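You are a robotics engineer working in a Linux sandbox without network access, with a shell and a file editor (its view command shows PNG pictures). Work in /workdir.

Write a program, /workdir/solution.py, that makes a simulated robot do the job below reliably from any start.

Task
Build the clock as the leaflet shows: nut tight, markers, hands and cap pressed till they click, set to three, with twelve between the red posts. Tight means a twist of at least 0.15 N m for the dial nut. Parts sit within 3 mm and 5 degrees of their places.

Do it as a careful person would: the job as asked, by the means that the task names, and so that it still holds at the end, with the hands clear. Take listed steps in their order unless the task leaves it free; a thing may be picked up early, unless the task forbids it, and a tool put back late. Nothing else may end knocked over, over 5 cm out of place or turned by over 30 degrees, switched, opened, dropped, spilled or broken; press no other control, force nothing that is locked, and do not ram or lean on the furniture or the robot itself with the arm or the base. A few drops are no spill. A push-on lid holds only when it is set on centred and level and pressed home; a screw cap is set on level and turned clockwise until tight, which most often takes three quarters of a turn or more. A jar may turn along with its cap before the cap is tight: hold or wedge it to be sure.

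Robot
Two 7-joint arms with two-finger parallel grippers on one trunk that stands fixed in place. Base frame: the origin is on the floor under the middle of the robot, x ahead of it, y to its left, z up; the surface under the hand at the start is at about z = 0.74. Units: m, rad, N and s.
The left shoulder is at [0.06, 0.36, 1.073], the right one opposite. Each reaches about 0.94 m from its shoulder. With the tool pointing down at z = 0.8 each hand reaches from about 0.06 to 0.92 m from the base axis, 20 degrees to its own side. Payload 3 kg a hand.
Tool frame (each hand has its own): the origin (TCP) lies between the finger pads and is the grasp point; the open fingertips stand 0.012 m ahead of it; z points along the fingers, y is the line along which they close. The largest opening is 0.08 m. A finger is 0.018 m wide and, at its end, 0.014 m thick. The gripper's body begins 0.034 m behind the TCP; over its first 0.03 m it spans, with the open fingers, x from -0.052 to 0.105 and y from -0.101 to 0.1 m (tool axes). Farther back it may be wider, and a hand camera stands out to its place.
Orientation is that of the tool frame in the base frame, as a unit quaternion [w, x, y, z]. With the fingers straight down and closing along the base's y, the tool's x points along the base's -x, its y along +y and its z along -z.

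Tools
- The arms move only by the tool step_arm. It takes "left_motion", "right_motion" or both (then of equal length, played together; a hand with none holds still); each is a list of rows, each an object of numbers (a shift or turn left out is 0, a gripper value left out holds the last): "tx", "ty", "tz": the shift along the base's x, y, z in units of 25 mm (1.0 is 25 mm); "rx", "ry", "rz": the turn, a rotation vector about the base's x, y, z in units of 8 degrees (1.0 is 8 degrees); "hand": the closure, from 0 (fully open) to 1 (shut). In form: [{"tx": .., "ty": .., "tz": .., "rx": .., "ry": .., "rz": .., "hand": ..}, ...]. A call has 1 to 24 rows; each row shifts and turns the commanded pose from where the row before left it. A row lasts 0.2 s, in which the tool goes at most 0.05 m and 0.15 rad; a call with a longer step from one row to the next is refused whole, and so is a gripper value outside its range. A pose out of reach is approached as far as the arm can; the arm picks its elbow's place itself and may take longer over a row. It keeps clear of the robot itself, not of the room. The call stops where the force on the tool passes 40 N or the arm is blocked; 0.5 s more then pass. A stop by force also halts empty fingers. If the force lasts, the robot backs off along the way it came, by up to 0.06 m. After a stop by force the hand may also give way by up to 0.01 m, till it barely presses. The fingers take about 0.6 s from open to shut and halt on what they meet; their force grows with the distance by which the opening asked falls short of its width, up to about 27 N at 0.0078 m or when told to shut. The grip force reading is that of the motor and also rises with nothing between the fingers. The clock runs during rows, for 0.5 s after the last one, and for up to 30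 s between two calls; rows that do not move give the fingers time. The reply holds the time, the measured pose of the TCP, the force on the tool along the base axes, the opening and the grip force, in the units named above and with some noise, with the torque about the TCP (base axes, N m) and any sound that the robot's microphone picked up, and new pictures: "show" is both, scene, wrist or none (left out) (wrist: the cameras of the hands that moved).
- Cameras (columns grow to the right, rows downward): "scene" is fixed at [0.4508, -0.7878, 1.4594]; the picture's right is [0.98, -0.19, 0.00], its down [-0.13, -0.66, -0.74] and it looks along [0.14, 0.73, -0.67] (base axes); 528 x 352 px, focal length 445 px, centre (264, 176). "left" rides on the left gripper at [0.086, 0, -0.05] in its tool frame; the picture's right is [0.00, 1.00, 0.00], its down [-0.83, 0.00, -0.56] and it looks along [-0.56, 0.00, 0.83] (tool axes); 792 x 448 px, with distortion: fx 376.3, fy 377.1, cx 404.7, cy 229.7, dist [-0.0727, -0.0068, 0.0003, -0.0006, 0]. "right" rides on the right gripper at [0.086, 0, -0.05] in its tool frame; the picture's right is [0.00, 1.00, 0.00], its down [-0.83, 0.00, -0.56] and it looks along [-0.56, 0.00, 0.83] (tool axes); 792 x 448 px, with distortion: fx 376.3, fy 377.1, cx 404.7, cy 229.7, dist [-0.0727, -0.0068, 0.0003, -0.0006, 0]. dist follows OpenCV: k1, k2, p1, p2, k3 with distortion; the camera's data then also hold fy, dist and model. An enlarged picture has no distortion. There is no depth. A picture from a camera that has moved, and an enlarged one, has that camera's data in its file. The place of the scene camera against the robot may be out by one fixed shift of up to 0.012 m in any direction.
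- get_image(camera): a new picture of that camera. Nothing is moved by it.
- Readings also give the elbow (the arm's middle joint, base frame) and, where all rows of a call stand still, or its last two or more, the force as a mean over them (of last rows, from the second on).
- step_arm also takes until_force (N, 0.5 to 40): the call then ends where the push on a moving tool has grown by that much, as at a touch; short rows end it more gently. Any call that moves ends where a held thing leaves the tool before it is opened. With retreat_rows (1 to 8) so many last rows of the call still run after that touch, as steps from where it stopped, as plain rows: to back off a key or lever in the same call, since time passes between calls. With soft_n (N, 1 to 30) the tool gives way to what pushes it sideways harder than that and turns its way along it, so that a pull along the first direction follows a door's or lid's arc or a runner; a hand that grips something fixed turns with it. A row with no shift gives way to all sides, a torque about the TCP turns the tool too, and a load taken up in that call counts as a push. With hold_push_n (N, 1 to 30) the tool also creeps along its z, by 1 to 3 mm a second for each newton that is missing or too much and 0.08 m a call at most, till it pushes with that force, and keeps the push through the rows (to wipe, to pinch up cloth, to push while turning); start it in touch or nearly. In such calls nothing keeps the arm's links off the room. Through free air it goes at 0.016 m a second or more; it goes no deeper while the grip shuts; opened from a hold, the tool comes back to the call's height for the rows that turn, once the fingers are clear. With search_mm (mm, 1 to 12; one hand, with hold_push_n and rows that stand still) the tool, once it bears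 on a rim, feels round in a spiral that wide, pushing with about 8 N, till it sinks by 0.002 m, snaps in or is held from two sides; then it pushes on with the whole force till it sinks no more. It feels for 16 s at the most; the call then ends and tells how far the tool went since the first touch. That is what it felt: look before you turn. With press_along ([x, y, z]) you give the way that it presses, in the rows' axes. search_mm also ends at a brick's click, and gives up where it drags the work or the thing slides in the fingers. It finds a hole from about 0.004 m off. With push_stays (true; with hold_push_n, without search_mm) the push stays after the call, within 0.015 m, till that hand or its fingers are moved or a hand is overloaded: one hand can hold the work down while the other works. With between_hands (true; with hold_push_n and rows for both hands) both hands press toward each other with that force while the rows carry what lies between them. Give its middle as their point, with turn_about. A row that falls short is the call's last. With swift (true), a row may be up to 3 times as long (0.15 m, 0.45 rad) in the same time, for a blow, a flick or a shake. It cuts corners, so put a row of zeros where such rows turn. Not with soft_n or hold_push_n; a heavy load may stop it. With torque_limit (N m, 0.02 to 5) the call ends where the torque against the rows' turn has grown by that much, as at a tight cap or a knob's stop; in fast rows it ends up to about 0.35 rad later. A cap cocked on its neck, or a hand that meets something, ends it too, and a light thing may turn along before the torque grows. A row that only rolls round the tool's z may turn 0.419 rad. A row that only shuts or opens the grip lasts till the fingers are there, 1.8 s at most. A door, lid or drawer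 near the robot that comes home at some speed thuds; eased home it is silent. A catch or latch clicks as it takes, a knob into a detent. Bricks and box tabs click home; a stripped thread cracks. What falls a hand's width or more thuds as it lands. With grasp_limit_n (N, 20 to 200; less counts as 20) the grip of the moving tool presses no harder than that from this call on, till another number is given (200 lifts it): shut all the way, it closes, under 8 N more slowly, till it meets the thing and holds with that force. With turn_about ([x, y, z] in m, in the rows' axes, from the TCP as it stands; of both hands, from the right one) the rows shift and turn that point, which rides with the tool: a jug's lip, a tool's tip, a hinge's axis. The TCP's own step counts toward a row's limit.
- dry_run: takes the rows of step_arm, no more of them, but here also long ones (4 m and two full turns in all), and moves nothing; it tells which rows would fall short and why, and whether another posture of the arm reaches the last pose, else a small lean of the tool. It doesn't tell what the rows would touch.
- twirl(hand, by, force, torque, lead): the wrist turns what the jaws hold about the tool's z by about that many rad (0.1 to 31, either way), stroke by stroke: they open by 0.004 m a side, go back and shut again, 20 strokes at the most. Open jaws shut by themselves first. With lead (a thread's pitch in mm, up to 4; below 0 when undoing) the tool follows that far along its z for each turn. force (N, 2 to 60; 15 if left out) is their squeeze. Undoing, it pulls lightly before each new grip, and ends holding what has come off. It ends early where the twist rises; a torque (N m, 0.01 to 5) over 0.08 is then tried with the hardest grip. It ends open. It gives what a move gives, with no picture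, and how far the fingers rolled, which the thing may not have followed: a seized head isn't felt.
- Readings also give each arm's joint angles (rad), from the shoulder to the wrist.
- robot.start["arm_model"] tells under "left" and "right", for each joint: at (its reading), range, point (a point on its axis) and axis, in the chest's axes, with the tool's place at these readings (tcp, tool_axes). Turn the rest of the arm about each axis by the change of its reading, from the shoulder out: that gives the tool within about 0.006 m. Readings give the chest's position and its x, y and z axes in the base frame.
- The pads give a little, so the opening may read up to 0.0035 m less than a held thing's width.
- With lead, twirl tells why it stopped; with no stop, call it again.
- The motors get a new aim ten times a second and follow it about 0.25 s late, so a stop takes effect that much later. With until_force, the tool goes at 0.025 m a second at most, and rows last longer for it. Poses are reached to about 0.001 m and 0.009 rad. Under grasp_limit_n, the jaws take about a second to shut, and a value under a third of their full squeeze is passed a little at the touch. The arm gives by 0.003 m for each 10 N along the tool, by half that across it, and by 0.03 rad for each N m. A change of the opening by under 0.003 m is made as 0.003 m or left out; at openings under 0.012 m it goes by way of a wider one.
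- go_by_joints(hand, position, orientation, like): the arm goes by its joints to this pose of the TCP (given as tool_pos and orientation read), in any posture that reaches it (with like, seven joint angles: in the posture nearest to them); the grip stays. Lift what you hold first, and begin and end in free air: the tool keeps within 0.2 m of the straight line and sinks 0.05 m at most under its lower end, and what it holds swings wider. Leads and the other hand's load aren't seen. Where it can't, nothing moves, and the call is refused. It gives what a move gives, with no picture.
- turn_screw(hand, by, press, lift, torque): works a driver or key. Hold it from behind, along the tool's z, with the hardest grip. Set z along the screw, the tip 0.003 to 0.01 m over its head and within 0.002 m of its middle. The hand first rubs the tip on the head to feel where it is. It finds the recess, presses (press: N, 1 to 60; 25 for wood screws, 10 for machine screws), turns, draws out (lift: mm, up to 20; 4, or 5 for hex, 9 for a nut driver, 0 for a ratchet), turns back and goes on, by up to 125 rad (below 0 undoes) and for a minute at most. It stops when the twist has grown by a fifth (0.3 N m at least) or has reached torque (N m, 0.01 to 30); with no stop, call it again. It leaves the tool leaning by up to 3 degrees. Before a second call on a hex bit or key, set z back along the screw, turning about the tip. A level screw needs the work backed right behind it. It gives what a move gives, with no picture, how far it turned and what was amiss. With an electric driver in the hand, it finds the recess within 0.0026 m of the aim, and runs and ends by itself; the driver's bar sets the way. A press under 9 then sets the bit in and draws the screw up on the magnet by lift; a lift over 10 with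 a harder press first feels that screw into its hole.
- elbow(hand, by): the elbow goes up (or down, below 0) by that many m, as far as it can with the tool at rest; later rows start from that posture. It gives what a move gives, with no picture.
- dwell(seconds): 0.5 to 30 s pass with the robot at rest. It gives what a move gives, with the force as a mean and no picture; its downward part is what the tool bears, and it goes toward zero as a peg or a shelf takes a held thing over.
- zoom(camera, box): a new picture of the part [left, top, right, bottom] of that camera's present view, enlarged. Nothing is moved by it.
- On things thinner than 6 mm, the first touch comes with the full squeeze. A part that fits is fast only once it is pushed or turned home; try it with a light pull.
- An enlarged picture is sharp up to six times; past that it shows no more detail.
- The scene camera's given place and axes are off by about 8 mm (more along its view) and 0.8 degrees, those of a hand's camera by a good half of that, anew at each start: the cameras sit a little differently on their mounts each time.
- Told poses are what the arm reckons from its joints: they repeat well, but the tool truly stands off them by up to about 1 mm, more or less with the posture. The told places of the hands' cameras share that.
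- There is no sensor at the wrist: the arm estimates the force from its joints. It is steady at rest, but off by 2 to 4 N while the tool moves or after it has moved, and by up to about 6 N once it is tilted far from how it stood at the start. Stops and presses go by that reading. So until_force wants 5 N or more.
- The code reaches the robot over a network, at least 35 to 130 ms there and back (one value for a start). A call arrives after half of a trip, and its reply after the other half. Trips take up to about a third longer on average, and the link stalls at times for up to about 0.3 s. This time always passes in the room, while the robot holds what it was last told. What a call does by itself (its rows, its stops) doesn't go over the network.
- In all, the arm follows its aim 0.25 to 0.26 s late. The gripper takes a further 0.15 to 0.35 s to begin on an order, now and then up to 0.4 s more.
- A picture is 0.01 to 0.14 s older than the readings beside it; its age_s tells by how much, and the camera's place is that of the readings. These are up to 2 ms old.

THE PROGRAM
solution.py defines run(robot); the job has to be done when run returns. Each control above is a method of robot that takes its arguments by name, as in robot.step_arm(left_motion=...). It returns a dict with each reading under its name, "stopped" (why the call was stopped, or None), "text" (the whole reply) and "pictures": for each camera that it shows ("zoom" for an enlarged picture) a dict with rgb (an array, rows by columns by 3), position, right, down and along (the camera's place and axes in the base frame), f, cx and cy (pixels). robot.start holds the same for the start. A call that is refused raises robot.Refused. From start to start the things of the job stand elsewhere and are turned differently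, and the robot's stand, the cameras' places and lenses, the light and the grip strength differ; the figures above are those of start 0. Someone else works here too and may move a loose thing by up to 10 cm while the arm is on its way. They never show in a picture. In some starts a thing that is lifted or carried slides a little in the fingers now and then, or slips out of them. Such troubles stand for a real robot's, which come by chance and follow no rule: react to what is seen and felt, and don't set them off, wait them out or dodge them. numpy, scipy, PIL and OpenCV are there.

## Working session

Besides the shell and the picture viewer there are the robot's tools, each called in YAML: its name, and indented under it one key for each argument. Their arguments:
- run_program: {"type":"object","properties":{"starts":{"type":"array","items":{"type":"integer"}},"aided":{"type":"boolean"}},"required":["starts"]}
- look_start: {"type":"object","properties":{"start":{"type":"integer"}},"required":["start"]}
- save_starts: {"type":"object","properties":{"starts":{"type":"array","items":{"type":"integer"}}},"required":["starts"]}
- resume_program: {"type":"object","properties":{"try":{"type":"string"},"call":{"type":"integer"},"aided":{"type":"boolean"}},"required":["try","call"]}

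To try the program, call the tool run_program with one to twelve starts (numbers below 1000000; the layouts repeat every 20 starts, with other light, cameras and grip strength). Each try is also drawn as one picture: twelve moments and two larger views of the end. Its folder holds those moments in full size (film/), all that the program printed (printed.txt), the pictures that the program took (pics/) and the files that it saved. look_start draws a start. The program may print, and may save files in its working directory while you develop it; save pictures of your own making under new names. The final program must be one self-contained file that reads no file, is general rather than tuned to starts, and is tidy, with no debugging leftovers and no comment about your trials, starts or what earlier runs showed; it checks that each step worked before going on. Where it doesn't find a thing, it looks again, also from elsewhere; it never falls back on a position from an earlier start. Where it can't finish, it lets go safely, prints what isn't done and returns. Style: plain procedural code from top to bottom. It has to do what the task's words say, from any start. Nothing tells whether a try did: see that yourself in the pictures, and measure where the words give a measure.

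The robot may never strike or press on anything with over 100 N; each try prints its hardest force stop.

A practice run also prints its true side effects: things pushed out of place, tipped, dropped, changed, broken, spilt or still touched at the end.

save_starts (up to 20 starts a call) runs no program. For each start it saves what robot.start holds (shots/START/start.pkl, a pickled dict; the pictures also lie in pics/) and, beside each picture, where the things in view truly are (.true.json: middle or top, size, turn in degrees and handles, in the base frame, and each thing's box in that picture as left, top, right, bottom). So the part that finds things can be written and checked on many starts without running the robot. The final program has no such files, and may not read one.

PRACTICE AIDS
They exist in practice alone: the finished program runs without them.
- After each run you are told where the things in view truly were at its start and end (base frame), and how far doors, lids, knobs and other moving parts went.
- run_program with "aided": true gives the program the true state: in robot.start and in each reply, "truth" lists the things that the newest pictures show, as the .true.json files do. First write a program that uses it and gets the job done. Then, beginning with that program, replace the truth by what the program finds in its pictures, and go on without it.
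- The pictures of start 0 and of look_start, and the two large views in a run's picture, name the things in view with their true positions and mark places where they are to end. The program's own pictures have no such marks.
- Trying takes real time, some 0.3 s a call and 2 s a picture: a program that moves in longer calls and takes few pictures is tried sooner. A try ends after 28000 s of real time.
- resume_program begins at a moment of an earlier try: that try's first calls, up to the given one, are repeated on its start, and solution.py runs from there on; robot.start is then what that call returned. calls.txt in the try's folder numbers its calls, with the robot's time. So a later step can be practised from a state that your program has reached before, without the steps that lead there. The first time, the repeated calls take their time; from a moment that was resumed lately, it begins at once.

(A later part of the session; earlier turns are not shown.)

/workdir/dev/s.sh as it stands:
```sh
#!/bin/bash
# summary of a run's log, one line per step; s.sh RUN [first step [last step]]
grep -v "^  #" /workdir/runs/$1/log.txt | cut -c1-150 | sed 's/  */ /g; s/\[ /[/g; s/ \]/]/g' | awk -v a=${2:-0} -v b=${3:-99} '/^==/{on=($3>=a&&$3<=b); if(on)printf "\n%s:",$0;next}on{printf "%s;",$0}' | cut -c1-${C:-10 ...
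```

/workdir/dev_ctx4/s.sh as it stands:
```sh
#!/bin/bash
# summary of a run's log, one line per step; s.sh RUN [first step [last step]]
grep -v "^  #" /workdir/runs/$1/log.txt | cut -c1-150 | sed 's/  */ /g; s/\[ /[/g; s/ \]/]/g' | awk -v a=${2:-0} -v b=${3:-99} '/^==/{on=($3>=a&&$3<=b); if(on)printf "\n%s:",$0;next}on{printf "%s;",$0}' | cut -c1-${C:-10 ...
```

View /workdir/tmp/a.png

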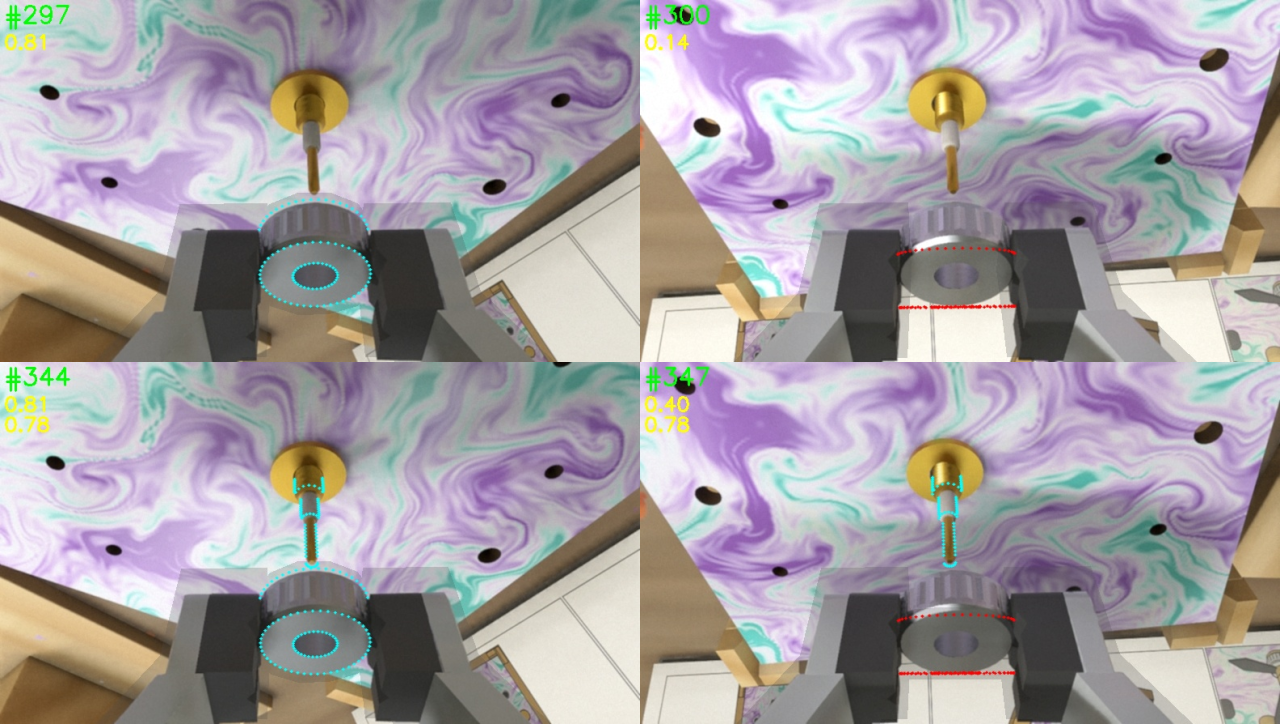

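```bash
cd /workdir; C=1500 dev/s.sh 025_start26 2 22 | grep -E "TROUBLE|searched|SLID|top press|stray|refused"; echo; C=900 dev/s.sh 025_start3 2 22 | grep -E "TROUBLE|searched|SLID|top press|stray|refused|step (4|19|20|21) "; grep -h "force on the tool passed\|passes\|40 N" runs/025_start26/log.txt | cut -c1-250; C=700 dev/s.sh 025_start9 4 4
```

```text
== step 10 large marker 4 call 387 real 510 elbow y 0.33: part large marker [356.01 76.16 766.69] 1.0; grip [-0.02 -0.02 4.81] 0 False; dial [-0.16 0.51 -0.22] 1.0; held [-0.22 -0.08 -0.01] 0.81; hole 9 [0.05 -0.26 0.05] 1.0; down [0.42 -0.4 0.77]; pushed 0; dial [0.05 -0.17 0.2] 0.92; sits [0.15 -0.37 1.02] 0.0 0.78; top press [-0.22 0.03 1.] 1;
== step 13 small marker 3 call 474 real 596 elbow y 0.33: part small marker [443.32 213.93 766.91] 0.88; grip [0.68 -0.01 4.89] 0 False; dial [0.38 -0.25 -0.23] 0.95; SLID [-0.12 0.01 -7.09] [0. 13.45 -0.] 0.38; hole 4 [0.26 -0.17 0.04] 0.67; down [0.42 0.19 8.31]; searched [2.82 -0.51 8.21]; down [2.62 -0.51 8.21]; searched [4.22 -0.51 8.21]; SLID [0.11 0.07 5.81] [0. 21.16 -0.] 0.49;TROUBLE small marker 3: the small marker does not go on; cradle [517.14 -104.64 740.07] -100.4 0.9; dial [1.4 -1.14 0.23] 0.81; SLID [-0.08 -0.08 3.01] [-0. -2.61 0.] 0.67; hole 4 [-1.47 0.03 0.02] 1.0; down [-0.28 0.13 1.45]; pushed 0; dial [-0.41 0.63 -0.47] 0.98; sits [0.04 0.84 4.54] 0.0 0.1; dial [-0.22 0.04 -0.33] 0.96; sits [-0.02 -0.02 4.54] 0.0 0.07;TROUBLE small marker 3: the small marker is not in its place; cradle [517.58 -104.83 740.13] -100.4 0.9; dial [0.55 -0.22 -0.45] 1.0; sits [0.02 1.28 4.62] 0.0 0.1; dial [-0.03 -0.15 -0.19] 0.97; sits [1.04 0.58 4.22] 0.0 0.07; stray small marker [493.58 -37.06 803.99] [489.1 -31.22 797.07] 103 -45 0.17 True; stray small marker [611. -200. 758.06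] [607.87 -203.72 774.21] 73 169 0.23 False; stray small marker [463.57 -57.9 803.99] [466.62 -64.35 800.59] 32 -141 0.16 False; stray small marker [467. 16. 758.06] [470.08 3.14 742.33] 107 -101 0.31 False; stray small marker [548. -256. 758.06] [550.81 -266.68 739.71] 77 -104 0.12 True; stray small marker [592. -262. 758.06] [585.47 -272.01 743.67] 76 -98 0.26 True; stray small marker [610. -264. 7
== step 14 small marker 4 call 735 real 863 elbow y 0.39: part small marker [400.06 75.6 766.57] 0.99; grip [0.15 -0. 5.03] -15 False; dial [-0.2 0.31 0.02] 0.97; held [-0.39 -0.02 -0.02] 0.74; hole 11 [-0.18 -0.27 0.03] 0.75; down [0.71 0.04 0.08]; pushed 0; dial [-0.31 -0.1 0.03] 0.92; sits [0.21 -0.31 1.] 0.0 0.93; top press [0.29 -0.18 0.88] 1;
== step 19 hour hand call 882 real 990 elbow y 0.32: part hour hand [352.88 -403.44 757.07] 0.84; grip [-0.22 -0.01 4.23] -14 False; held [-0.41 0.42 -0.02] 0.73; held [-0.2 -0.01 -0.01] 0.69; shaft [-1.12 -1. -0.07] 0.88; down [0.22 0.11 6.18]; searched [-0.18 0.21 -0.32]; pushed 1; dial [0.05 0.52 0.72] 0.96; shaft [-0.58 -0.12 -0.01] 1.0; sits [0.13 0.02 -0.07] -0.7 0.89;

== step 4 panel call 127 real 117 elbow y 0.36: shaft [0.68 -0.25 -0.03] 0.79; panel [738.87 -350.16 795.76] [0.19 -0.07 -4.84] 1.0; panel [718.45 -325.48 795.58] [0.05 -0.04 -4.35] 1.0; spare [(np.float64(0.017), 38), (np.float64(0.158), 118)]; carried [718.41 -326.68 796.2] [-0.04 -1.2 0.62] [0.06 -0.02 -4.43] 0.87; squeeze [16.18 15.05] 10; carried [720. -327.05 796.52] [1.55 -1.57 0.94] [-0.67 -0.05 -5.22] 0.78; carried [719.7 -326.33 853.77] [-0.3 0.72 -1.86] [-1.26 0.06 -5.23] 0.76; carried [636.74 -61.98 857.13] [0.15 0.36 1.5] [0.92 -0.13 4.58] 0.78; carried [636.78 -62.12 843.11] [0.2 0.22 -0.52] [0.1 0.28 4.22] 0.78; carried [636.34 -62.62 819.24] [-0.25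 -0.28 -0.18] [-0.19 0.24 4.31] 0.75; carried [636.39 -61.79 813.99] [-0.2 0.55 -0.43] [-0.15 0.01 4.31] 0.75; carried [636.78 -62.47 808.04] [0.19 -0.13 0.42] [0.19 -0.17 4.22] 0.77; carried [636.27 -62.72 802.45] [-0.32 -0.38 
== step 6 dial nut call 267 real 247 elbow y 0.36: part dial nut [713.67 151.14 758.67] 0.87; grip [0.08 0.01 3.63] 30 False; held [0.08 0.11 -0.03] 0.82; held [0.06 0.01 -0.02] 0.85; shaft [1.01 -0.24 -0.03] 0.81; down [0.03 -0.39 9.2]; searched [0.93 0.61 4.7]; twist -3.2 True; dial [-1.35 0.9 0.01] 0.99; shaft [0.32 -0.62 -0.03] 0.86; sits [-0.16 0.02 0.34] 0.0 0.75;
== step 19 hour hand call 625 real 742 elbow y 0.28: part hour hand [557.25 -359.97 758.31] 0.83; grip [-0.66 0.01 4.79] 85 False; held [0.2 -0.07 0.05] 0.85; held [0.07 -0.01 0.03] 0.89; shaft [0.69 0.19 -0.09] 0.83; down [0.79 0.11 1.2]; pushed 0; dial [0.42 0.67 -0.55] 0.94; shaft [-0.14 -0.78 -0.03] 0.93; sits [0.23 0.28 0.98] 0.4 0.7; top press [0.31 -0.51 -0.42] 1; dial [0.11 0.87 -0.1] 0.93; shaft [-0.32 -0.8 0.] 0.82; sits [0.23 0.04 -0.34] 0.3 0.73;
== step 20 minute hand call 675 real 785 elbow y 0.40: part minute hand [783.37 221.69 758.24] 0.86; grip [0.13 -0. 4.86] 91 False; held [-0.16 0.17 0.01] 0.78; held [-0.08 -0.05 0.01] 0.8; shaft [0.27 -0.36 -0.01] 1.0; down [0.08 0.25 0.8]; pushed 0; dial [-0.54 0.48 0.3] 0.99; sits [-0.01 -0.21 1.51] 4.6 0.5; top press [0.69 -0.5 -0.92] 1; dial [0.06 -0.03 0.32] 0.99; sits [-0.02 -0.55 0.31] -0.4 0.75;
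== step 21 cap call 727 real 834 elbow y 0.40: part cap [715.05 107.44 758.86] 0.89; grip [0.33 0.01 4.14] -90 False; SLID [0.01 0.03 -0.72] [-0. -15.58 0.] 0.33; SLID [-0.13 0.02 0.71] [0. 23.29 0.] 0.57; shaft [0.51 -0.1 0.01] 0.79; down [0.96 -0.71 4.69]; searched [-0.24 -0.51 -0.41]; pushed 1;
  #485 t734 step_arm 1{'hand': 1.0}  l [444.  213.4 771.8] F[ 1. -0.  0.] w10.3 stops so far: 1, the hardest at 40 N stopped in row 1 (left hand): the force on the tool passed its limit at 40 N (the readings are from after the stop); the commanded po
  #486 t735 step_arm 3  l [443.5 213.7 781.6] F[ 1. -1. -0.] w13.6 stops so far: 1, the hardest at 40 N
  #487 t736 step_arm 3  l [443.8 214.1 880.4] F[3. 1. 0.] w13.6 stops so far: 1, the hardest at 40 N
  #488 t739 step_arm 9  l [587.2 -81.7 880.8] F[ 1. -1.  2.] w13.6 stops so far: 1, the hardest at 40 N
  #489 t740 step_arm 1  l [586.5 -81.7 873.7] F[ 1. -1.  2.] w13.6 stops so far: 1, the hardest at 40 N
  #492 t742 step_arm 2  l [587. -82. 829.] F[ 2. -0.  2.] w13.6 stops so far: 1, the hardest at 40 N
  #495 t744 step_arm 3  l [586.2 -82.6 814.5] F[1. 0. 4.] w13.6 stops so far: 1, the hardest at 40 N
  #496 t745 step_arm 7 {'until_force': 6.0} l [587.  -81.4 814.8] F[2. 1. 2.] w13.7 stops so far: 1, the hardest at 40 N stopped in row 4 (left hand): the force on the tool changed by as much as was asked; the commanded pose now lies on the row's lin
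  #497 t761 step_arm 8 {'hold_push_n': 8, 'search_mm': 2.5} l [589.4 -82.1 814.7] F[1. 1. 3.] w13.6 the left tool went since the first touch: [0.0028, -0.0002, 0.0001] stops so far: 2, the hardest at 40 N stopped in row 8 (left hand): the force on th
  #498 t763 step_arm 8 {'until_force': 6.0} l [589.2 -82.1 814.7] F[-1.  2.  3.] w13.6 stops so far: 2, the hardest at 40 N stopped in row 4 (left hand): the force on the tool changed by as much as was asked; the commanded pose now lies on the row's 
  #499 t780 step_arm 8 {'hold_push_n': 8, 'search_mm': 2.5} l [590.8 -82.1 814.7] F[-1. -0.  9.] w13.4 the left tool went since the first touch: [0.0003, 0.0012, 0.0] stops so far: 2, the hardest at 40 N
  #500 t781 step_arm 2  l [590.9 -81.1 877. ] F[ 1. -0.  1.] w13.6 stops so far: 2, the hardest at 40 N
  #501 t782 step_arm 1  l [590.8 -81.2 881.4] F[2. 2. 1.] w13.6 stops so far: 2, the hardest at 40 N
  #505 t785 step_arm 4  l [ 494.7 -105.2  964.1] F[2. 0. 0.] w13.6 stops so far: 2, the hardest at 40 N
  #508 t788 step_arm 7  l [582.1 -80.3 879.8] F[1. 1. 2.] w13.6 stops so far: 2, the hardest at 40 N
  #509 t789 step_arm 2  l [581.5 -80.2 959.4] F[3. 1. 2.] w13.6 stops so far: 2, the hardest at 40 N
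  #510 t790 go_by_joints 0 [ 1.22  0.44 -0.53  1.98 -0.54  0.38  1.25] l [581.6 -80.4 960.3] F[3. 2. 2.] w13.6 stops so far: 2, the hardest at 40 N
  #511 t791 step_arm 2  l [582.4 -79.9 880.1] F[1. 2. 2.] w13.6 stops so far: 2, the hardest at 40 N
  #512 t792 step_arm 1  l [582.3 -80.1 871.8] F[3. 2. 2.] w13.6 stops so far: 2, the hardest at 40 N
  #515 t794 step_arm 2  l [582.7 -80.9 826.5] F[2. 1. 3.] w13.6 stops so far: 2, the hardest at 40 N
  #518 t796 step_arm 1  l [580.7 -81.2 822.1] F[1. 0. 4.] w13.6 stops so far: 2, the hardest at 40 N
  #519 t798 step_arm 7 {'until_force': 6.0} l [580.8 -80.8 816. ] F[2. 0. 1.] w13.6 stops so far: 2, the hardest at 40 N stopped in row 7 (left hand): the force on the tool changed by as much as was asked; the commanded pose now lies on the row's lin
  #520 t800 step_arm 8 {'hold_push_n': 20} l [584.3 -82.6 815.8] F[-5.  4. 20.] w13.8 stops so far: 2, the hardest at 40 N
  #521 t802 step_arm 1{'hand': 0.7024999999999999}  l [584.2 -82.  816. ] F[2. 1. 3.] w23.7 stops so far: 2, the hardest at 40 N
  #522 t803 step_arm 2  l [586.7 -80.8 836.5] F[0. 2. 3.] w23.7 stops so far: 2, the hardest at 40 N
  #523 t804 step_arm 2  l [586.4 -80.6 879.8] F[ 2.  3. -1.] w23.7 stops so far: 2, the hardest at 40 N
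  #524 t806 step_arm 5  l [587.3 -81.  881.8] F[ 0. -2.  1.] w23.7 stops so far: 2, the hardest at 40 N
  #525 t807 step_arm 1  l [587.7 -81.4 861.5] F[ 1. -1.  1.] w23.7 stops so far: 2, the hardest at 40 N
  #529 t809 step_arm 1  l [587.8 -81.  879.3] F[ 3. -1.  2.] w23.7 stops so far: 2, the hardest at 40 N
  #530 t810 step_arm 1  l [586.5 -81.1 880.6] F[ 3. -1.  2.] w23.7 stops so far: 2, the hardest at 40 N
  #531 t812 go_by_joints 0 [ 0.68  0.64  0.02  1.64 -0.02  0.86 -0.34] l [587.  -80.8 880.5] F[-1. -0.  4.] w23.7 stops so far: 2, the hardest at 40 N
  #532 t812 step_arm 1  l [586.5 -80.5 859.9] F[ 1. -1.  1.] w23.7 stops so far: 2, the hardest at 40 N
  #537 t816 step_arm 1{'hand': 0.62875}  l [586.5 -80.5 859.9] F[ 0. -1.  1.] w29.7 stops so far: 2, the hardest at 40 N
  #538 t817 step_arm 1  l [586.6 -80.5 879.5] F[1. 0. 1.] w29.7 stops so far: 2, the hardest at 40 N
  #539 t818 step_arm 4  l [ 495.2 -103.7  965. ] F[ 3. -1.  2.] w29.7 stops so far: 2, the hardest at 40 N
  #540 t820 go_by_joints 0 [0.72 0.48 0.05 1.66 0.17 1.2  0.7 ] l [ 494.8 -104.5  964.5] F[ 3. -2.  1.] w29.7 stops so far: 2, the hardest at 40 N
  #543 t823 step_arm 4  l [586.6 -80.8 880.8] F[ 1. -0.  1.] w29.7 stops so far: 2, the hardest at 40 N
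  #544 t824 step_arm 1  l [585.8 -80.7 860. ] F[ 2. -0.  2.] w29.7 stops so far: 2, the hardest at 40 N
  #548 t826 step_arm 1  l [585.6 -80.3 879.9] F[ 1. -0.  2.] w29.7 stops so far: 2, the hardest at 40 N
  #549 t827 step_arm 1  l [587.1 -80.3 880.7] F[ 1. -0.  2.] w29.7 stops so far: 2, the hardest at 40 N
  #550 t829 go_by_joints 0 [ 0.67  0.64  0.03  1.64 -0.02  0.86 -0.34] l [586.8 -80.6 880.5] F[2. 1. 2.] w29.7 stops so far: 2, the hardest at 40 N
  #551 t830 step_arm 1  l [586.8 -80.3 860.4] F[ 1. -0.  1.] w29.7 stops so far: 2, the hardest at 40 N
  #555 t832 step_arm 1  l [587.1 -80.4 879.4] F[ 1. -0.  0.] w29.7 stops so far: 2, the hardest at 40 N
  #556 t833 step_arm 3  l [587.2 -79.6 965.9] F[ 0. -2.  1.] w29.7 stops so far: 2, the hardest at 40 N
  #557 t835 go_by_joints 0 [0.56 0.75 0.11 1.19 0.16 1.51 0.62] l [587.5 -79.5 965.5] F[ 3. -2.  1.] w29.7 stops so far: 2, the hardest at 40 N
  #563 t839 step_arm 4  l [494.9 -36.5 932.8] F[ 2. -0.  2.] w29.7 stops so far: 2, the hardest at 40 N
  #564 t842 go_by_joints 0 [ 0.93  0.38 -0.15  1.9  -0.15  1.05 -0.7 ] l [495.  -36.1 932.3] F[1. 1. 2.] w29.7 stops so far: 2, the hardest at 40 N
  #567 t844 step_arm 3  l [492.2 -36.2 932.5] F[ 2. -2.  1.] w29.7 stops so far: 2, the hardest at 40 N
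  #568 t847 go_by_joints 0 [0.6  0.39 0.1  1.89 0.15 1.08 0.61] l [493.2 -35.4 932.6] F[ 2. -1.  1.] w29.7 stops so far: 2, the hardest at 40 N
  #571 t853 step_arm 12  l [ 500.3  348.7 1199.2] F[ 2. -1.  0.] w29.7 stops so far: 2, the hardest at 40 N
  #572 t856 step_arm 10  r [ 613.  -197.2  882.6] F[ 0. -1.  2.] w80.0 stops so far: 2, the hardest at 40 N
  #575 t858 step_arm 3  r [ 607.6 -197.7  882.6] F[ 2. -3.  2.] w80.0 stops so far: 2, the hardest at 40 N
  #576 t861 go_by_joints 0 [ 0.46  0.38 -0.12  2.07 -0.28  0.8  -1.02] r [ 608.  -197.5  882.6] F[ 0. -2.  1.] w80.0 stops so far: 2, the hardest at 40 N
  #579 t866 step_arm 10  r [ 360.  -439.9 1049.7] F[-1. -0.  0.] w80.0 stops so far: 2, the hardest at 40 N
  #580 t867 step_arm 1  r [ 359.9 -440.  1049.7] F[-1. -0.  1.] w80.0 stops so far: 2, the hardest at 40 N
  #581 t868 go_by_joints 0 [-0.26 -0.76 -0.01  2.81 -0.01  1.09 -0.26] r [ 360.  -440.2 1049.5] F[-0. -2. -1.] w80.0 stops so far: 2, the hardest at 40 N
  #582 t869 step_arm 1  r [ 360.  -440.2 1049.6] F[-0. -2. -1.] w80.0 stops so far: 2, the hardest at 40 N
  #583 t873 step_arm 13  l [465.7 -56.6 932.5] F[ 1. -0.  2.] w29.7 stops so far: 2, the hardest at 40 N
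  #586 t876 step_arm 3  l [462.8 -56.5 931.9] F[ 2. -2.  2.] w29.7 stops so far: 2, the hardest at 40 N
  #587 t879 go_by_joints 0 [0.65 0.36 0.1  1.94 0.18 1.04 0.72] l [463.  -56.6 931.7] F[ 1. -2.  2.] w29.7 stops so far: 2, the hardest at 40 N
  #590 t883 step_arm 4  l [467.9  16.  886. ] F[0. 1. 2.] w29.7 stops so far: 2, the hardest at 40 N
  #591 t886 go_by_joints 0 [ 0.92  0.32 -0.17  2.14 -0.18  0.87 -0.7 ] l [468.   16.6 885.7] F[ 1. -0.  3.] w29.7 stops so far: 2, the hardest at 40 N
  #594 t889 step_arm 3  l [466.5  18.  885.4] F[ 2. -1.  1.] w29.7 stops so far: 2, the hardest at 40 N
  #595 t892 go_by_joints 0 [0.56 0.32 0.1  2.12 0.16 0.91 0.55] l [466.3  17.8 886.5] F[ 1. -2.  2.] w29.7 stops so far: 2, the hardest at 40 N
  #598 t897 step_arm 12  l [ 499.7  350.7 1199.7] F[ 2. -1.  2.] w29.7 stops so far: 2, the hardest at 40 N
  #599 t900 step_arm 8  r [ 550.2 -252.8  882.8] F[-0. -0.  1.] w80.0 stops so far: 2, the hardest at 40 N
  #602 t903 step_arm 3  r [ 545.  -254.   882.5] F[ 0. -3.  2.] w80.0 stops so far: 2, the hardest at 40 N
  #603 t906 go_by_joints 0 [ 0.4   0.2  -0.13  2.35 -0.36  0.69 -1.02] r [ 545.3 -253.9  882.5] F[ 1. -1.  1.] w80.0 stops so far: 2, the hardest at 40 N
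  #606 t909 step_arm 3  r [ 594.7 -259.   882.6] F[ 1. -2.  1.] w80.0 stops so far: 2, the hardest at 40 N
  #607 t912 go_by_joints 0 [0.17 0.38 0.01 2.03 0.05 0.99 0.14] r [ 594.4 -259.3  882.5] F[-0. -1.  0.] w80.0 stops so far: 2, the hardest at 40 N
  #610 t914 step_arm 3  r [ 589.6 -259.6  882.6] F[ 2. -1.  1.] w80.0 stops so far: 2, the hardest at 40 N
  #611 t917 go_by_joints 0 [ 0.38  0.29 -0.14  2.21 -0.32  0.73 -1.08] r [ 589.1 -259.5  882.5] F[ 0. -2.  2.] w80.0 stops so far: 2, the hardest at 40 N
  #614 t921 step_arm 3  r [ 612.2 -260.4  883.4] F[ 0. -3. -1.] w80.0 stops so far: 2, the hardest at 40 N
  #615 t924 go_by_joints 0 [ 0.17  0.42 -0.01  1.96  0.05  1.02  0.13] r [ 612.7 -261.3  882.4] F[ 0. -0.  1.] w80.0 stops so far: 2, the hardest at 40 N
  #618 t926 step_arm 3  r [ 607.  -261.6  882.2] F[ 1. -2.  2.] w80.0 stops so far: 2, the hardest at 40 N
  #619 t929 go_by_joints 0 [ 0.36  0.33 -0.13  2.15 -0.31  0.75 -1.1 ] r [ 607.2 -261.7  882.7] F[ 0. -2.  0.] w80.0 stops so far: 2, the hardest at 40 N
  #622 t934 step_arm 9  r [ 360.  -439.7 1049.6] F[ 1. -1. -0.] w80.0 stops so far: 2, the hardest at 40 N
  #623 t934 step_arm 1  r [ 360.  -439.7 1049.8] F[ 0. -0.  0.] w80.0 stops so far: 2, the hardest at 40 N
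  #624 t936 go_by_joints 0 [-0.25 -0.76 -0.    2.81 -0.01  1.09 -0.25] r [ 359.9 -439.7 1049.7] F[ 0. -1.  0.] w80.0 stops so far: 2, the hardest at 40 N
  #625 t937 step_arm 1  r [ 359.9 -439.6 1049.9] F[ 0. -1.  0.] w80.0 stops so far: 2, the hardest at 40 N
< truncated lines 91-204 >
... at 40 N
  #821 t1179 step_arm 8 {'hold_push_n': 20} l [ 449.4 -129.7  813.2] F[-4.  7. 21.] w10.2 heard: snap stops so far: 3, the hardest at 40 N
  #822 t1181 step_arm 1{'hand': 0.7475}  l [ 449.3 -129.6  813.2] F[ 3. -1.  0.] w20.2 stops so far: 3, the hardest at 40 N
  #823 t1182 step_arm 2  l [ 449.  -129.3  832.2] F[ 3. -1. -1.] w20.2 stops so far: 3, the hardest at 40 N
  #825 t1185 step_arm 2  l [ 449.3 -129.1  880.6] F[3. 0. 0.] w20.2 stops so far: 3, the hardest at 40 N
  #826 t1187 step_arm 9  l [ 529.9  169.9 1021.2] F[ 2. -2. -1.] w20.2 stops so far: 3, the hardest at 40 N
  #832 t1190 step_arm 1{'hand': 0.7250000000000001}  l [ 530.3  169.7 1021.1] F[ 2. -2. -1.] w20.2 stops so far: 3, the hardest at 40 N
  #833 t1192 step_arm 5  l [399.1 122.2 880.8] F[ 2. -1.  1.] w20.2 stops so far: 3, the hardest at 40 N
  #836 t1194 step_arm 3  l [400.7 122.  799.7] F[ 2. -1.  1.] w20.2 stops so far: 3, the hardest at 40 N
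  #839 t1196 step_arm 1  l [399.9 122.1 784.1] F[ 2. -1.  0.] w20.2 stops so far: 3, the hardest at 40 N
  #840 t1198 step_arm 7 {'until_force': 6.0} l [399.9 122.5 771.9] F[3. 0. 1.] w20.2 stops so far: 3, the hardest at 40 N
  #841 t1199 step_arm 1{'hand': 1.0}  l [399.9 122.5 771.9] F[3. 0. 1.] w10.3 stops so far: 3, the hardest at 40 N
  #842 t1200 step_arm 3  l [400.1 122.2 781.1] F[ 3. -1.  1.] w10.3 stops so far: 3, the hardest at 40 N
  #843 t1201 step_arm 3  l [400.  122.1 879.5] F[ 2. -0.  1.] w10.3 stops so far: 3, the hardest at 40 N
  #844 t1203 step_arm 5  l [493.7 -36.5 880.9] F[ 4. -0.  2.] w10.3 stops so far: 3, the hardest at 40 N
  #845 t1204 step_arm 1  l [493.8 -36.8 873.9] F[ 2. -0.  2.] w10.3 stops so far: 3, the hardest at 40 N
  #848 t1206 step_arm 2  l [494.3 -37.  828.7] F[1. 0. 2.] w10.3 stops so far: 3, the hardest at 40 N
  #851 t1208 step_arm 2  l [494.3 -36.6 820.8] F[ 2. -0.  1.] w10.3 stops so far: 3, the hardest at 40 N
  #852 t1210 step_arm 7 {'until_force': 6.0} l [494.6 -36.6 814.3] F[1. 0. 2.] w10.3 stops so far: 3, the hardest at 40 N stopped in row 7 (left hand): the force on the tool changed by as much as was asked; the commanded pose now lies on the row's li
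  #853 t1212 step_arm 8 {'hold_push_n': 20} l [494.5 -36.6 812.9] F[-5.  5. 20.] w10.2 heard: snap stops so far: 3, the hardest at 40 N
  #854 t1214 step_arm 1{'hand': 0.7475}  l [494.4 -36.3 813. ] F[ 2. -2.  0.] w20.3 stops so far: 3, the hardest at 40 N
  #855 t1215 step_arm 2  l [494.3 -36.5 834.7] F[ 3. -2.  2.] w20.3 stops so far: 3, the hardest at 40 N
  #857 t1218 step_arm 1{'hand': 0.7250000000000001}  l [494.1 -36.5 834.5] F[ 3. -1.  2.] w20.3 stops so far: 3, the hardest at 40 N
  #858 t1219 step_arm 2  l [493.9 -36.4 879.4] F[ 2. -0.  1.] w20.3 stops so far: 3, the hardest at 40 N
  #859 t1220 step_arm 6  l [443.  169.  880.8] F[3. 0. 1.] w20.3 stops so far: 3, the hardest at 40 N
  #862 t1223 step_arm 3  l [444.4 168.3 799.8] F[ 2. -0.  2.] w20.3 stops so far: 3, the hardest at 40 N
  #865 t1225 step_arm 1  l [443.3 168.1 784.8] F[ 3. -0.  1.] w20.3 stops so far: 3, the hardest at 40 N
  #866 t1227 step_arm 7 {'until_force': 6.0} l [443.2 168.7 772.3] F[ 3. -1.  1.] w20.3 stops so far: 3, the hardest at 40 N
  #867 t1228 step_arm 1{'hand': 1.0}  l [443.2 168.8 772.3] F[ 3. -1.  1.] w10.2 stops so far: 3, the hardest at 40 N
  #868 t1229 step_arm 3  l [442.9 168.6 782.3] F[3. 0. 0.] w10.2 stops so far: 3, the hardest at 40 N
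  #869 t1230 step_arm 3  l [443.2 168.5 880.7] F[ 3. -1. -0.] w10.2 stops so far: 3, the hardest at 40 N
  #870 t1232 step_arm 6  l [463.1 -58.9 879.5] F[ 2. -0.  2.] w10.2 stops so far: 3, the hardest at 40 N
  #871 t1232 step_arm 1  l [463.3 -58.2 873. ] F[ 2. -1.  2.] w10.2 stops so far: 3, the hardest at 40 N
  #874 t1235 step_arm 2  l [462.9 -57.7 828.3] F[1. 0. 2.] w10.2 stops so far: 3, the hardest at 40 N
  #877 t1237 step_arm 2  l [463.  -57.9 820.1] F[0. 1. 0.] w10.2 stops so far: 3, the hardest at 40 N
  #878 t1239 step_arm 7 {'until_force': 6.0} l [463.1 -57.9 814.6] F[3. 0. 1.] w10.2 stops so far: 3, the hardest at 40 N stopped in row 7 (left hand): the force on the tool changed by as much as was asked; the commanded pose now lies on the row's li
  #879 t1241 step_arm 8 {'hold_push_n': 20} l [462.8 -57.8 813.4] F[-3.  6. 18.] w10.2 heard: snap stops so far: 3, the hardest at 40 N
  #880 t1243 step_arm 1{'hand': 0.7475}  l [462.7 -57.6 813.4] F[ 3. -0. -0.] w20.2 stops so far: 3, the hardest at 40 N
  #881 t1244 step_arm 2  l [462.6 -57.9 834.9] F[2. 0. 0.] w20.2 stops so far: 3, the hardest at 40 N
  #883 t1248 step_arm 2  l [462.8 -57.6 880.6] F[ 2. -3.  2.] w20.2 stops so far: 3, the hardest at 40 N
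  #884 t1252 step_arm 13  l [ 500.9  350.  1200.2] F[ 2. -0.  3.] w20.2 stops so far: 3, the hardest at 40 N
  #885 t1252 step_arm 1  l [ 501.   350.  1200.1] F[ 2. -0.  3.] w20.2 stops so far: 3, the hardest at 40 N
  #886 t1254 go_by_joints 0 [ 0.03 -0.38 -0.01  2.14 -0.    1.38  0.02] l [ 500.1  350.3 1199.8] F[ 2. -1.  0.] w20.2 stops so far: 3, the hardest at 40 N
  #887 t1255 step_arm 1  l [ 500.   350.3 1199.8] F[ 2. -1.  0.] w20.2 stops so far: 3, the hardest at 40 N
  #888 t1257 step_arm 6  r [ 509.3 -299.5 1079.5] F[-1. -0.  0.] w80.0 stops so far: 3, the hardest at 40 N
  #894 t1261 step_arm 3  r [ 419.4 -330.8 1019.6] F[ 0. -0.  1.] w80.0 stops so far: 3, the hardest at 40 N
  #900 t1265 step_arm 1{'hand': 0.7}  r [ 419.8 -330.6 1020. ] F[ 0. -1.  0.] w23.6 stops so far: 3, the hardest at 40 N
  #901 t1267 step_arm 5  r [ 351.9 -403.9  879.7] F[ 0. -1. -0.] w23.6 stops so far: 3, the hardest at 40 N
  #902 t1268 step_arm 2  r [ 351.4 -404.1  959.7] F[ 1. -2. -1.] w23.6 stops so far: 3, the hardest at 40 N
  #903 t1269 go_by_joints 0 [-0.18 -0.65  0.04  2.99  0.04  0.81  0.08] r [ 352.4 -404.1  960.4] F[ 0. -2.  1.] w23.6 stops so far: 3, the hardest at 40 N
  #904 t1271 step_arm 2  r [ 351.4 -403.4  879.9] F[-1. -1.  0.] w23.6 stops so far: 3, the hardest at 40 N
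  #907 t1274 step_arm 3  r [ 352.5 -403.4  791.5] F[ 0. -1. -0.] w23.6 stops so far: 3, the hardest at 40 N
  #910 t1276 step_arm 1  r [ 352.9 -403.1  774.3] F[ 1. -2.  0.] w23.6 stops so far: 3, the hardest at 40 N
  #911 t1277 step_arm 6 {'until_force': 6.0} r [ 353.  -403.4  762.2] F[ 1. -1. -2.] w23.6 stops so far: 3, the hardest at 40 N
  #912 t1278 step_arm 1{'hand': 1.0}  r [ 352.7 -403.2  761.3] F[ 1. -1. -2.] w13.0 stops so far: 3, the hardest at 40 N
  #913 t1280 step_arm 3  r [ 352.8 -403.5  771.6] F[ 2. -1. -0.] w13.0 stops so far: 3, the hardest at 40 N
  #914 t1282 step_arm 3  r [ 352.2 -403.7  879.4] F[ 0. -1. -1.] w13.0 stops so far: 3, the hardest at 40 N
  #915 t1284 step_arm 9  r [ 507.9 -111.5  881.2] F[ 0. -1. -2.] w13.0 stops so far: 3, the hardest at 40 N
  #916 t1285 step_arm 2  r [ 507.9 -111.8  961. ] F[-1.  0. -0.] w13.0 stops so far: 3, the hardest at 40 N
  #917 t1289 go_by_joints 0 [ 0.36  0.04  0.14  2.33 -0.01  0.76 -1.57] r [ 507.  -111.5  960.1] F[ 2. -1. -2.] w13.0 stops so far: 3, the hardest at 40 N
  #918 t1290 step_arm 2  r [ 506.9 -112.   880.4] F[-0.  2.  0.] w13.0 stops so far: 3, the hardest at 40 N
  #919 t1291 step_arm 1  r [ 507.2 -112.   858.5] F[ 1. -1. -1.] w13.0 stops so far: 3, the hardest at 40 N
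  #922 t1294 step_arm 7  r [ 516.8 -117.1  858.3] F[ 0. -2. -0.] w13.0 stops so far: 3, the hardest at 40 N
  #925 t1296 step_arm 2  r [ 517.5 -106.2  848.9] F[-1. -2.  0.] w13.0 stops so far: 3, the hardest at 40 N
  #926 t1300 step_arm 17 {'until_force': 6.0} r [ 518.3 -105.9  832.6] F[ 0. -1. -1.] w13.0 stops so far: 3, the hardest at 40 N stopped in row 15 (right hand): the force on the tool changed by as much as was asked; the commanded pose now lies on the
  #927 t1303 step_arm 8 {'hold_push_n': 8, 'search_mm': 2.5} r [ 517.9 -105.8  826.1] F[ 1. -2.  0.] w13.0 the right tool went since the first touch: [-0.0006, 0.0, -0.0065] stops so far: 3, the hardest at 40 N stopped in row 8 (right hand): it sank 
  #928 t1305 step_arm 8 {'hold_push_n': 20} r [ 517.6 -106.   823.8] F[-6. -6. 19.] w13.0 heard: snap stops so far: 3, the hardest at 40 N
  #929 t1307 step_arm 1{'hand': 0.7125}  r [ 517.5 -106.1  823.7] F[ 1. -1. -1.] w23.0 stops so far: 3, the hardest at 40 N
  #930 t1308 step_arm 2  r [ 517.5 -106.   845.8] F[-0. -1. -2.] w23.0 stops so far: 3, the hardest at 40 N
  #931 t1309 step_arm 1  r [ 517.7 -105.9  879.7] F[ 0. -2. -1.] w23.0 stops so far: 3, the hardest at 40 N
  #932 t1310 step_arm 2  r [ 518.  -106.3  959.7] F[ 2. -1.  0.] w23.0 stops so far: 3, the hardest at 40 N
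  #933 t1314 go_by_joints 0 [ 0.45  0.07  0.06  2.29 -0.01  0.78  0.52] r [ 517.  -105.8  960.1] F[ 1. -2.  0.] w23.0 stops so far: 3, the hardest at 40 N
  #934 t1315 step_arm 2  r [ 516.8 -106.   880.7] F[ 0. -1.  0.] w23.0 stops so far: 3, the hardest at 40 N
  #935 t1316 step_arm 1  r [ 517.8 -106.8  873.7] F[ 1. -1. -0.] w23.0 stops so far: 3, the hardest at 40 N
  #939 t1320 step_arm 1{'hand': 0.7}  l [ 499.9  350.3 1200.4] F[ 3. -1.  2.] w24.2 stops so far: 3, the hardest at 40 N
  #940 t1321 step_arm 1  r [ 517.6 -106.6  880.6] F[-0. -1. -0.] w23.0 stops so far: 3, the hardest at 40 N
  #941 t1324 step_arm 11  r [ 359.6 -439.5 1049.2] F[ 0. -2. -0.] w23.0 stops so far: 3, the hardest at 40 N
  #942 t1324 step_arm 1  r [ 359.7 -439.5 1049.2] F[ 0. -2. -0.] w23.0 stops so far: 3, the hardest at 40 N
  #943 t1326 go_by_joints 0 [-0.25 -0.75 -0.01  2.8  -0.01  1.09 -0.26] r [ 360.4 -439.9 1049.8] F[ 0. -1. -1.] w23.0 stops so far: 3, the hardest at 40 N
  #944 t1326 step_arm 1  r [ 360.3 -439.9 1049.8] F[ 0. -1. -1.] w23.0 stops so far: 3, the hardest at 40 N
  #945 t1329 step_arm 10  l [553.9 143.  879.9] F[ 2. -0.  2.] w24.2 stops so far: 3, the hardest at 40 N
  #946 t1331 go_by_joints 0 [ 0.37  0.27  0.04  2.26 -0.02  0.6   0.97] l [554.2 143.3 880. ] F[ 1. -1.  1.] w24.2 stops so far: 3, the hardest at 40 N
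  #949 t1333 step_arm 3  l [553.9 142.6 791.2] F[ 3. -1.  1.] w24.2 stops so far: 3, the hardest at 40 N
  #952 t1335 step_arm 1  l [553.7 142.8 774.5] F[ 2. -2.  1.] w24.2 stops so far: 3, the hardest at 40 N
  #953 t1337 step_arm 6 {'until_force': 6.0} l [553.7 142.7 762.6] F[ 1. -3.  0.] w24.2 stops so far: 3, the hardest at 40 N
  #954 t1338 step_arm 1{'hand': 1.0}  l [553.7 142.7 762.5] F[ 1. -3.  0.] w13.0 stops so far: 3, the hardest at 40 N
  #955 t1339 step_arm 3  l [554.2 142.3 771.9] F[ 2. -2.  1.] w13.0 stops so far: 3, the hardest at 40 N
  #956 t1340 step_arm 3  l [554.1 143.  880.3] F[ 2. -1.  0.] w13.0 stops so far: 3, the hardest at 40 N
  #957 t1342 step_arm 7  l [526.6 -97.5 880.7] F[3. 0. 2.] w13.0 stops so far: 3, the hardest at 40 N
  #958 t1345 go_by_joints 0 [ 0.76  0.55  0.02  1.81 -0.02  0.79 -0.1 ] l [526.6 -97.  880.2] F[ 2. -0.  3.] w13.0 stops so far: 3, the hardest at 40 N
  #959 t1345 step_arm 1  l [526.9 -97.2 860.4] F[ 2. -2.  1.] w13.0 stops so far: 3, the hardest at 40 N
  #962 t1349 step_arm 7  l [ 529.6 -107.3  860. ] F[ 2. -0.  2.] w13.0 stops so far: 3, the hardest at 40 N
  #965 t1351 step_arm 2  l [ 517.5 -104.8  850.3] F[ 2. -1.  2.] w13.0 stops so far: 3, the hardest at 40 N
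  #966 t1354 step_arm 12 {'until_force': 6.0} l [ 518.1 -105.3  835.9] F[1. 2. 6.] w13.0 stops so far: 3, the hardest at 40 N
  #967 t1356 step_arm 8 {'hold_push_n': 20} l [ 518.3 -105.2  834.4] F[-4.  7. 20.] w13.0 heard: snap stops so far: 3, the hardest at 40 N
  #968 t1358 step_arm 1{'hand': 0.7125}  l [ 518.2 -105.1  834.4] F[1. 0. 1.] w23.0 stops so far: 3, the hardest at 40 N
  #969 t1359 step_arm 2  l [ 517.9 -104.8  855. ] F[2. 1. 2.] w23.0 stops so far: 3, the hardest at 40 N
  #970 t1360 step_arm 1  l [ 517.9 -105.   880. ] F[ 2. -1.  0.] w23.0 stops so far: 3, the hardest at 40 N
  #971 t1361 step_arm 1  l [ 518.  -105.8  883.4] F[ 1. -1. -0.] w23.0 stops so far: 3, the hardest at 40 N
  #972 t1364 go_by_joints 0 [ 0.8   0.54 -0.01  1.81  0.01  0.79  0.79] l [ 518.1 -105.4  883.6] F[ 2. -2.  3.] w23.0 stops so far: 3, the hardest at 40 N
  #976 t1366 step_arm 1{'hand': 0.7250000000000001}  l [ 518.2 -105.3  883.6] F[ 2. -2.  3.] w23.0 stops so far: 3, the hardest at 40 N
  #977 t1368 step_arm 5  l [510.   61.4 880.2] F[ 3. -1.  2.] w23.0 stops so far: 3, the hardest at 40 N
  #978 t1372 go_by_joints 0 [ 0.56  0.27  0.03  2.26 -0.02  0.61 -1.24] l [510.4  61.  880.6] F[ 2. -2.  1.] w23.0 stops so far: 3, the hardest at 40 N
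  #981 t1374 step_arm 3  l [510.3  59.7 789.9] F[1. 0. 3.] w23.0 stops so far: 3, the hardest at 40 N
  #984 t1376 step_arm 1  l [509.6  59.7 773.9] F[1. 0. 3.] w23.0 stops so far: 3, the hardest at 40 N
  #985 t1378 step_arm 7 {'until_force': 6.0} l [510.2  59.6 761.6] F[2. 0. 2.] w23.0 stops so far: 3, the hardest at 40 N
  #986 t1379 step_arm 1{'hand': 1.0}  l [510.1  59.6 762. ] F[2. 0. 5.] w10.6 stops so far: 3, the hardest at 40 N
  #987 t1380 step_arm 3  l [509.2  60.2 770.7] F[-0.  0.  2.] w10.6 stops so far: 3, the hardest at 40 N
  #988 t1381 step_arm 3  l [510.1  60.3 880.1] F[ 1. -1.  1.] w10.6 stops so far: 3, the hardest at 40 N
  #989 t1383 step_arm 5  l [ 518.6 -106.6  879.7] F[ 3. -2.  0.] w10.6 stops so far: 3, the hardest at 40 N
  #990 t1385 go_by_joints 0 [ 0.82  0.55 -0.03  1.8   0.03  0.79 -0.1 ] l [ 518.4 -106.2  880.1] F[ 0. -0.  1.] w10.6 stops so far: 3, the hardest at 40 N
  #991 t1386 step_arm 1  l [ 518.6 -106.   861.1] F[ 1. -0.  1.] w10.6 stops so far: 3, the hardest at 40 N
  #994 t1389 step_arm 7  l [ 518.6 -104.6  861. ] F[3. 1. 1.] w10.6 stops so far: 3, the hardest at 40 N
  #997 t1391 step_arm 1  l [ 517.3 -105.4  851.9] F[ 1.  3. -0.] w10.6 stops so far: 3, the hardest at 40 N
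  #998 t1393 step_arm 6 {'until_force': 6.0} l [ 517.5 -105.4  846.4] F[ 2. -1.  2.] w10.6 stops so far: 3, the hardest at 40 N stopped in row 6 (left hand): the force on the tool changed by as much as was asked; the commanded pose now lies on the ro
  #999 t1395 step_arm 8 {'hold_push_n': 20} l [ 517.9 -105.7  843.2] F[-2.  5. 20.] w10.6 heard: snap stops so far: 3, the hardest at 40 N
  #1000 t1396 step_arm 1{'hand': 0.7424999999999999}  l [ 517.9 -105.5  843.2] F[2. 0. 1.] w20.6 stops so far: 3, the hardest at 40 N
  #1001 t1398 step_arm 2  l [ 516.7 -104.7  863.1] F[ 2. -2. -0.] w20.6 stops so far: 3, the hardest at 40 N

== step 4 panel call 140 real 120 elbow y 0.36: shaft [0.44 -0.07 -0.06] 0.78; panel [688.69 -418.71 796.56] [-0.02 -0.04 -4.74] 0.99; panel [657.74 -381.39 796.12] [-0.09 -0.02 -4.52] 1.0; spare [(np.float64(0.019), 38), (np.float64(0.206), 112)]; carried [659.23 -381.69 796.75] [1.49 -0.31 0.63] [0.01 -0.06 -4.94] 0.86; squeeze [16.35 15.29] 10; carried [660.94 -382.06 797.23] [3.2 -0.68 1.11] [-1.54 -0.28 -5.17] 0.65; carried [660.39 -381.44 854.78] [-0.55 0.62 -1.55] [-1.81 -0.03 -4.97] 0.65; carried [653.84 -118.9 856.06] [-0.34 -0.21 -0.26] [1.12 0.5 8.35] 0.66; carried [654.07 -118.98 844.3] [-0.11 -0.29 -0.03] [-0.03 -0.09 8.3] 0.65; carried [654.02 -118.81 819.9] [-0.16 -0.11 -0.23]
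```

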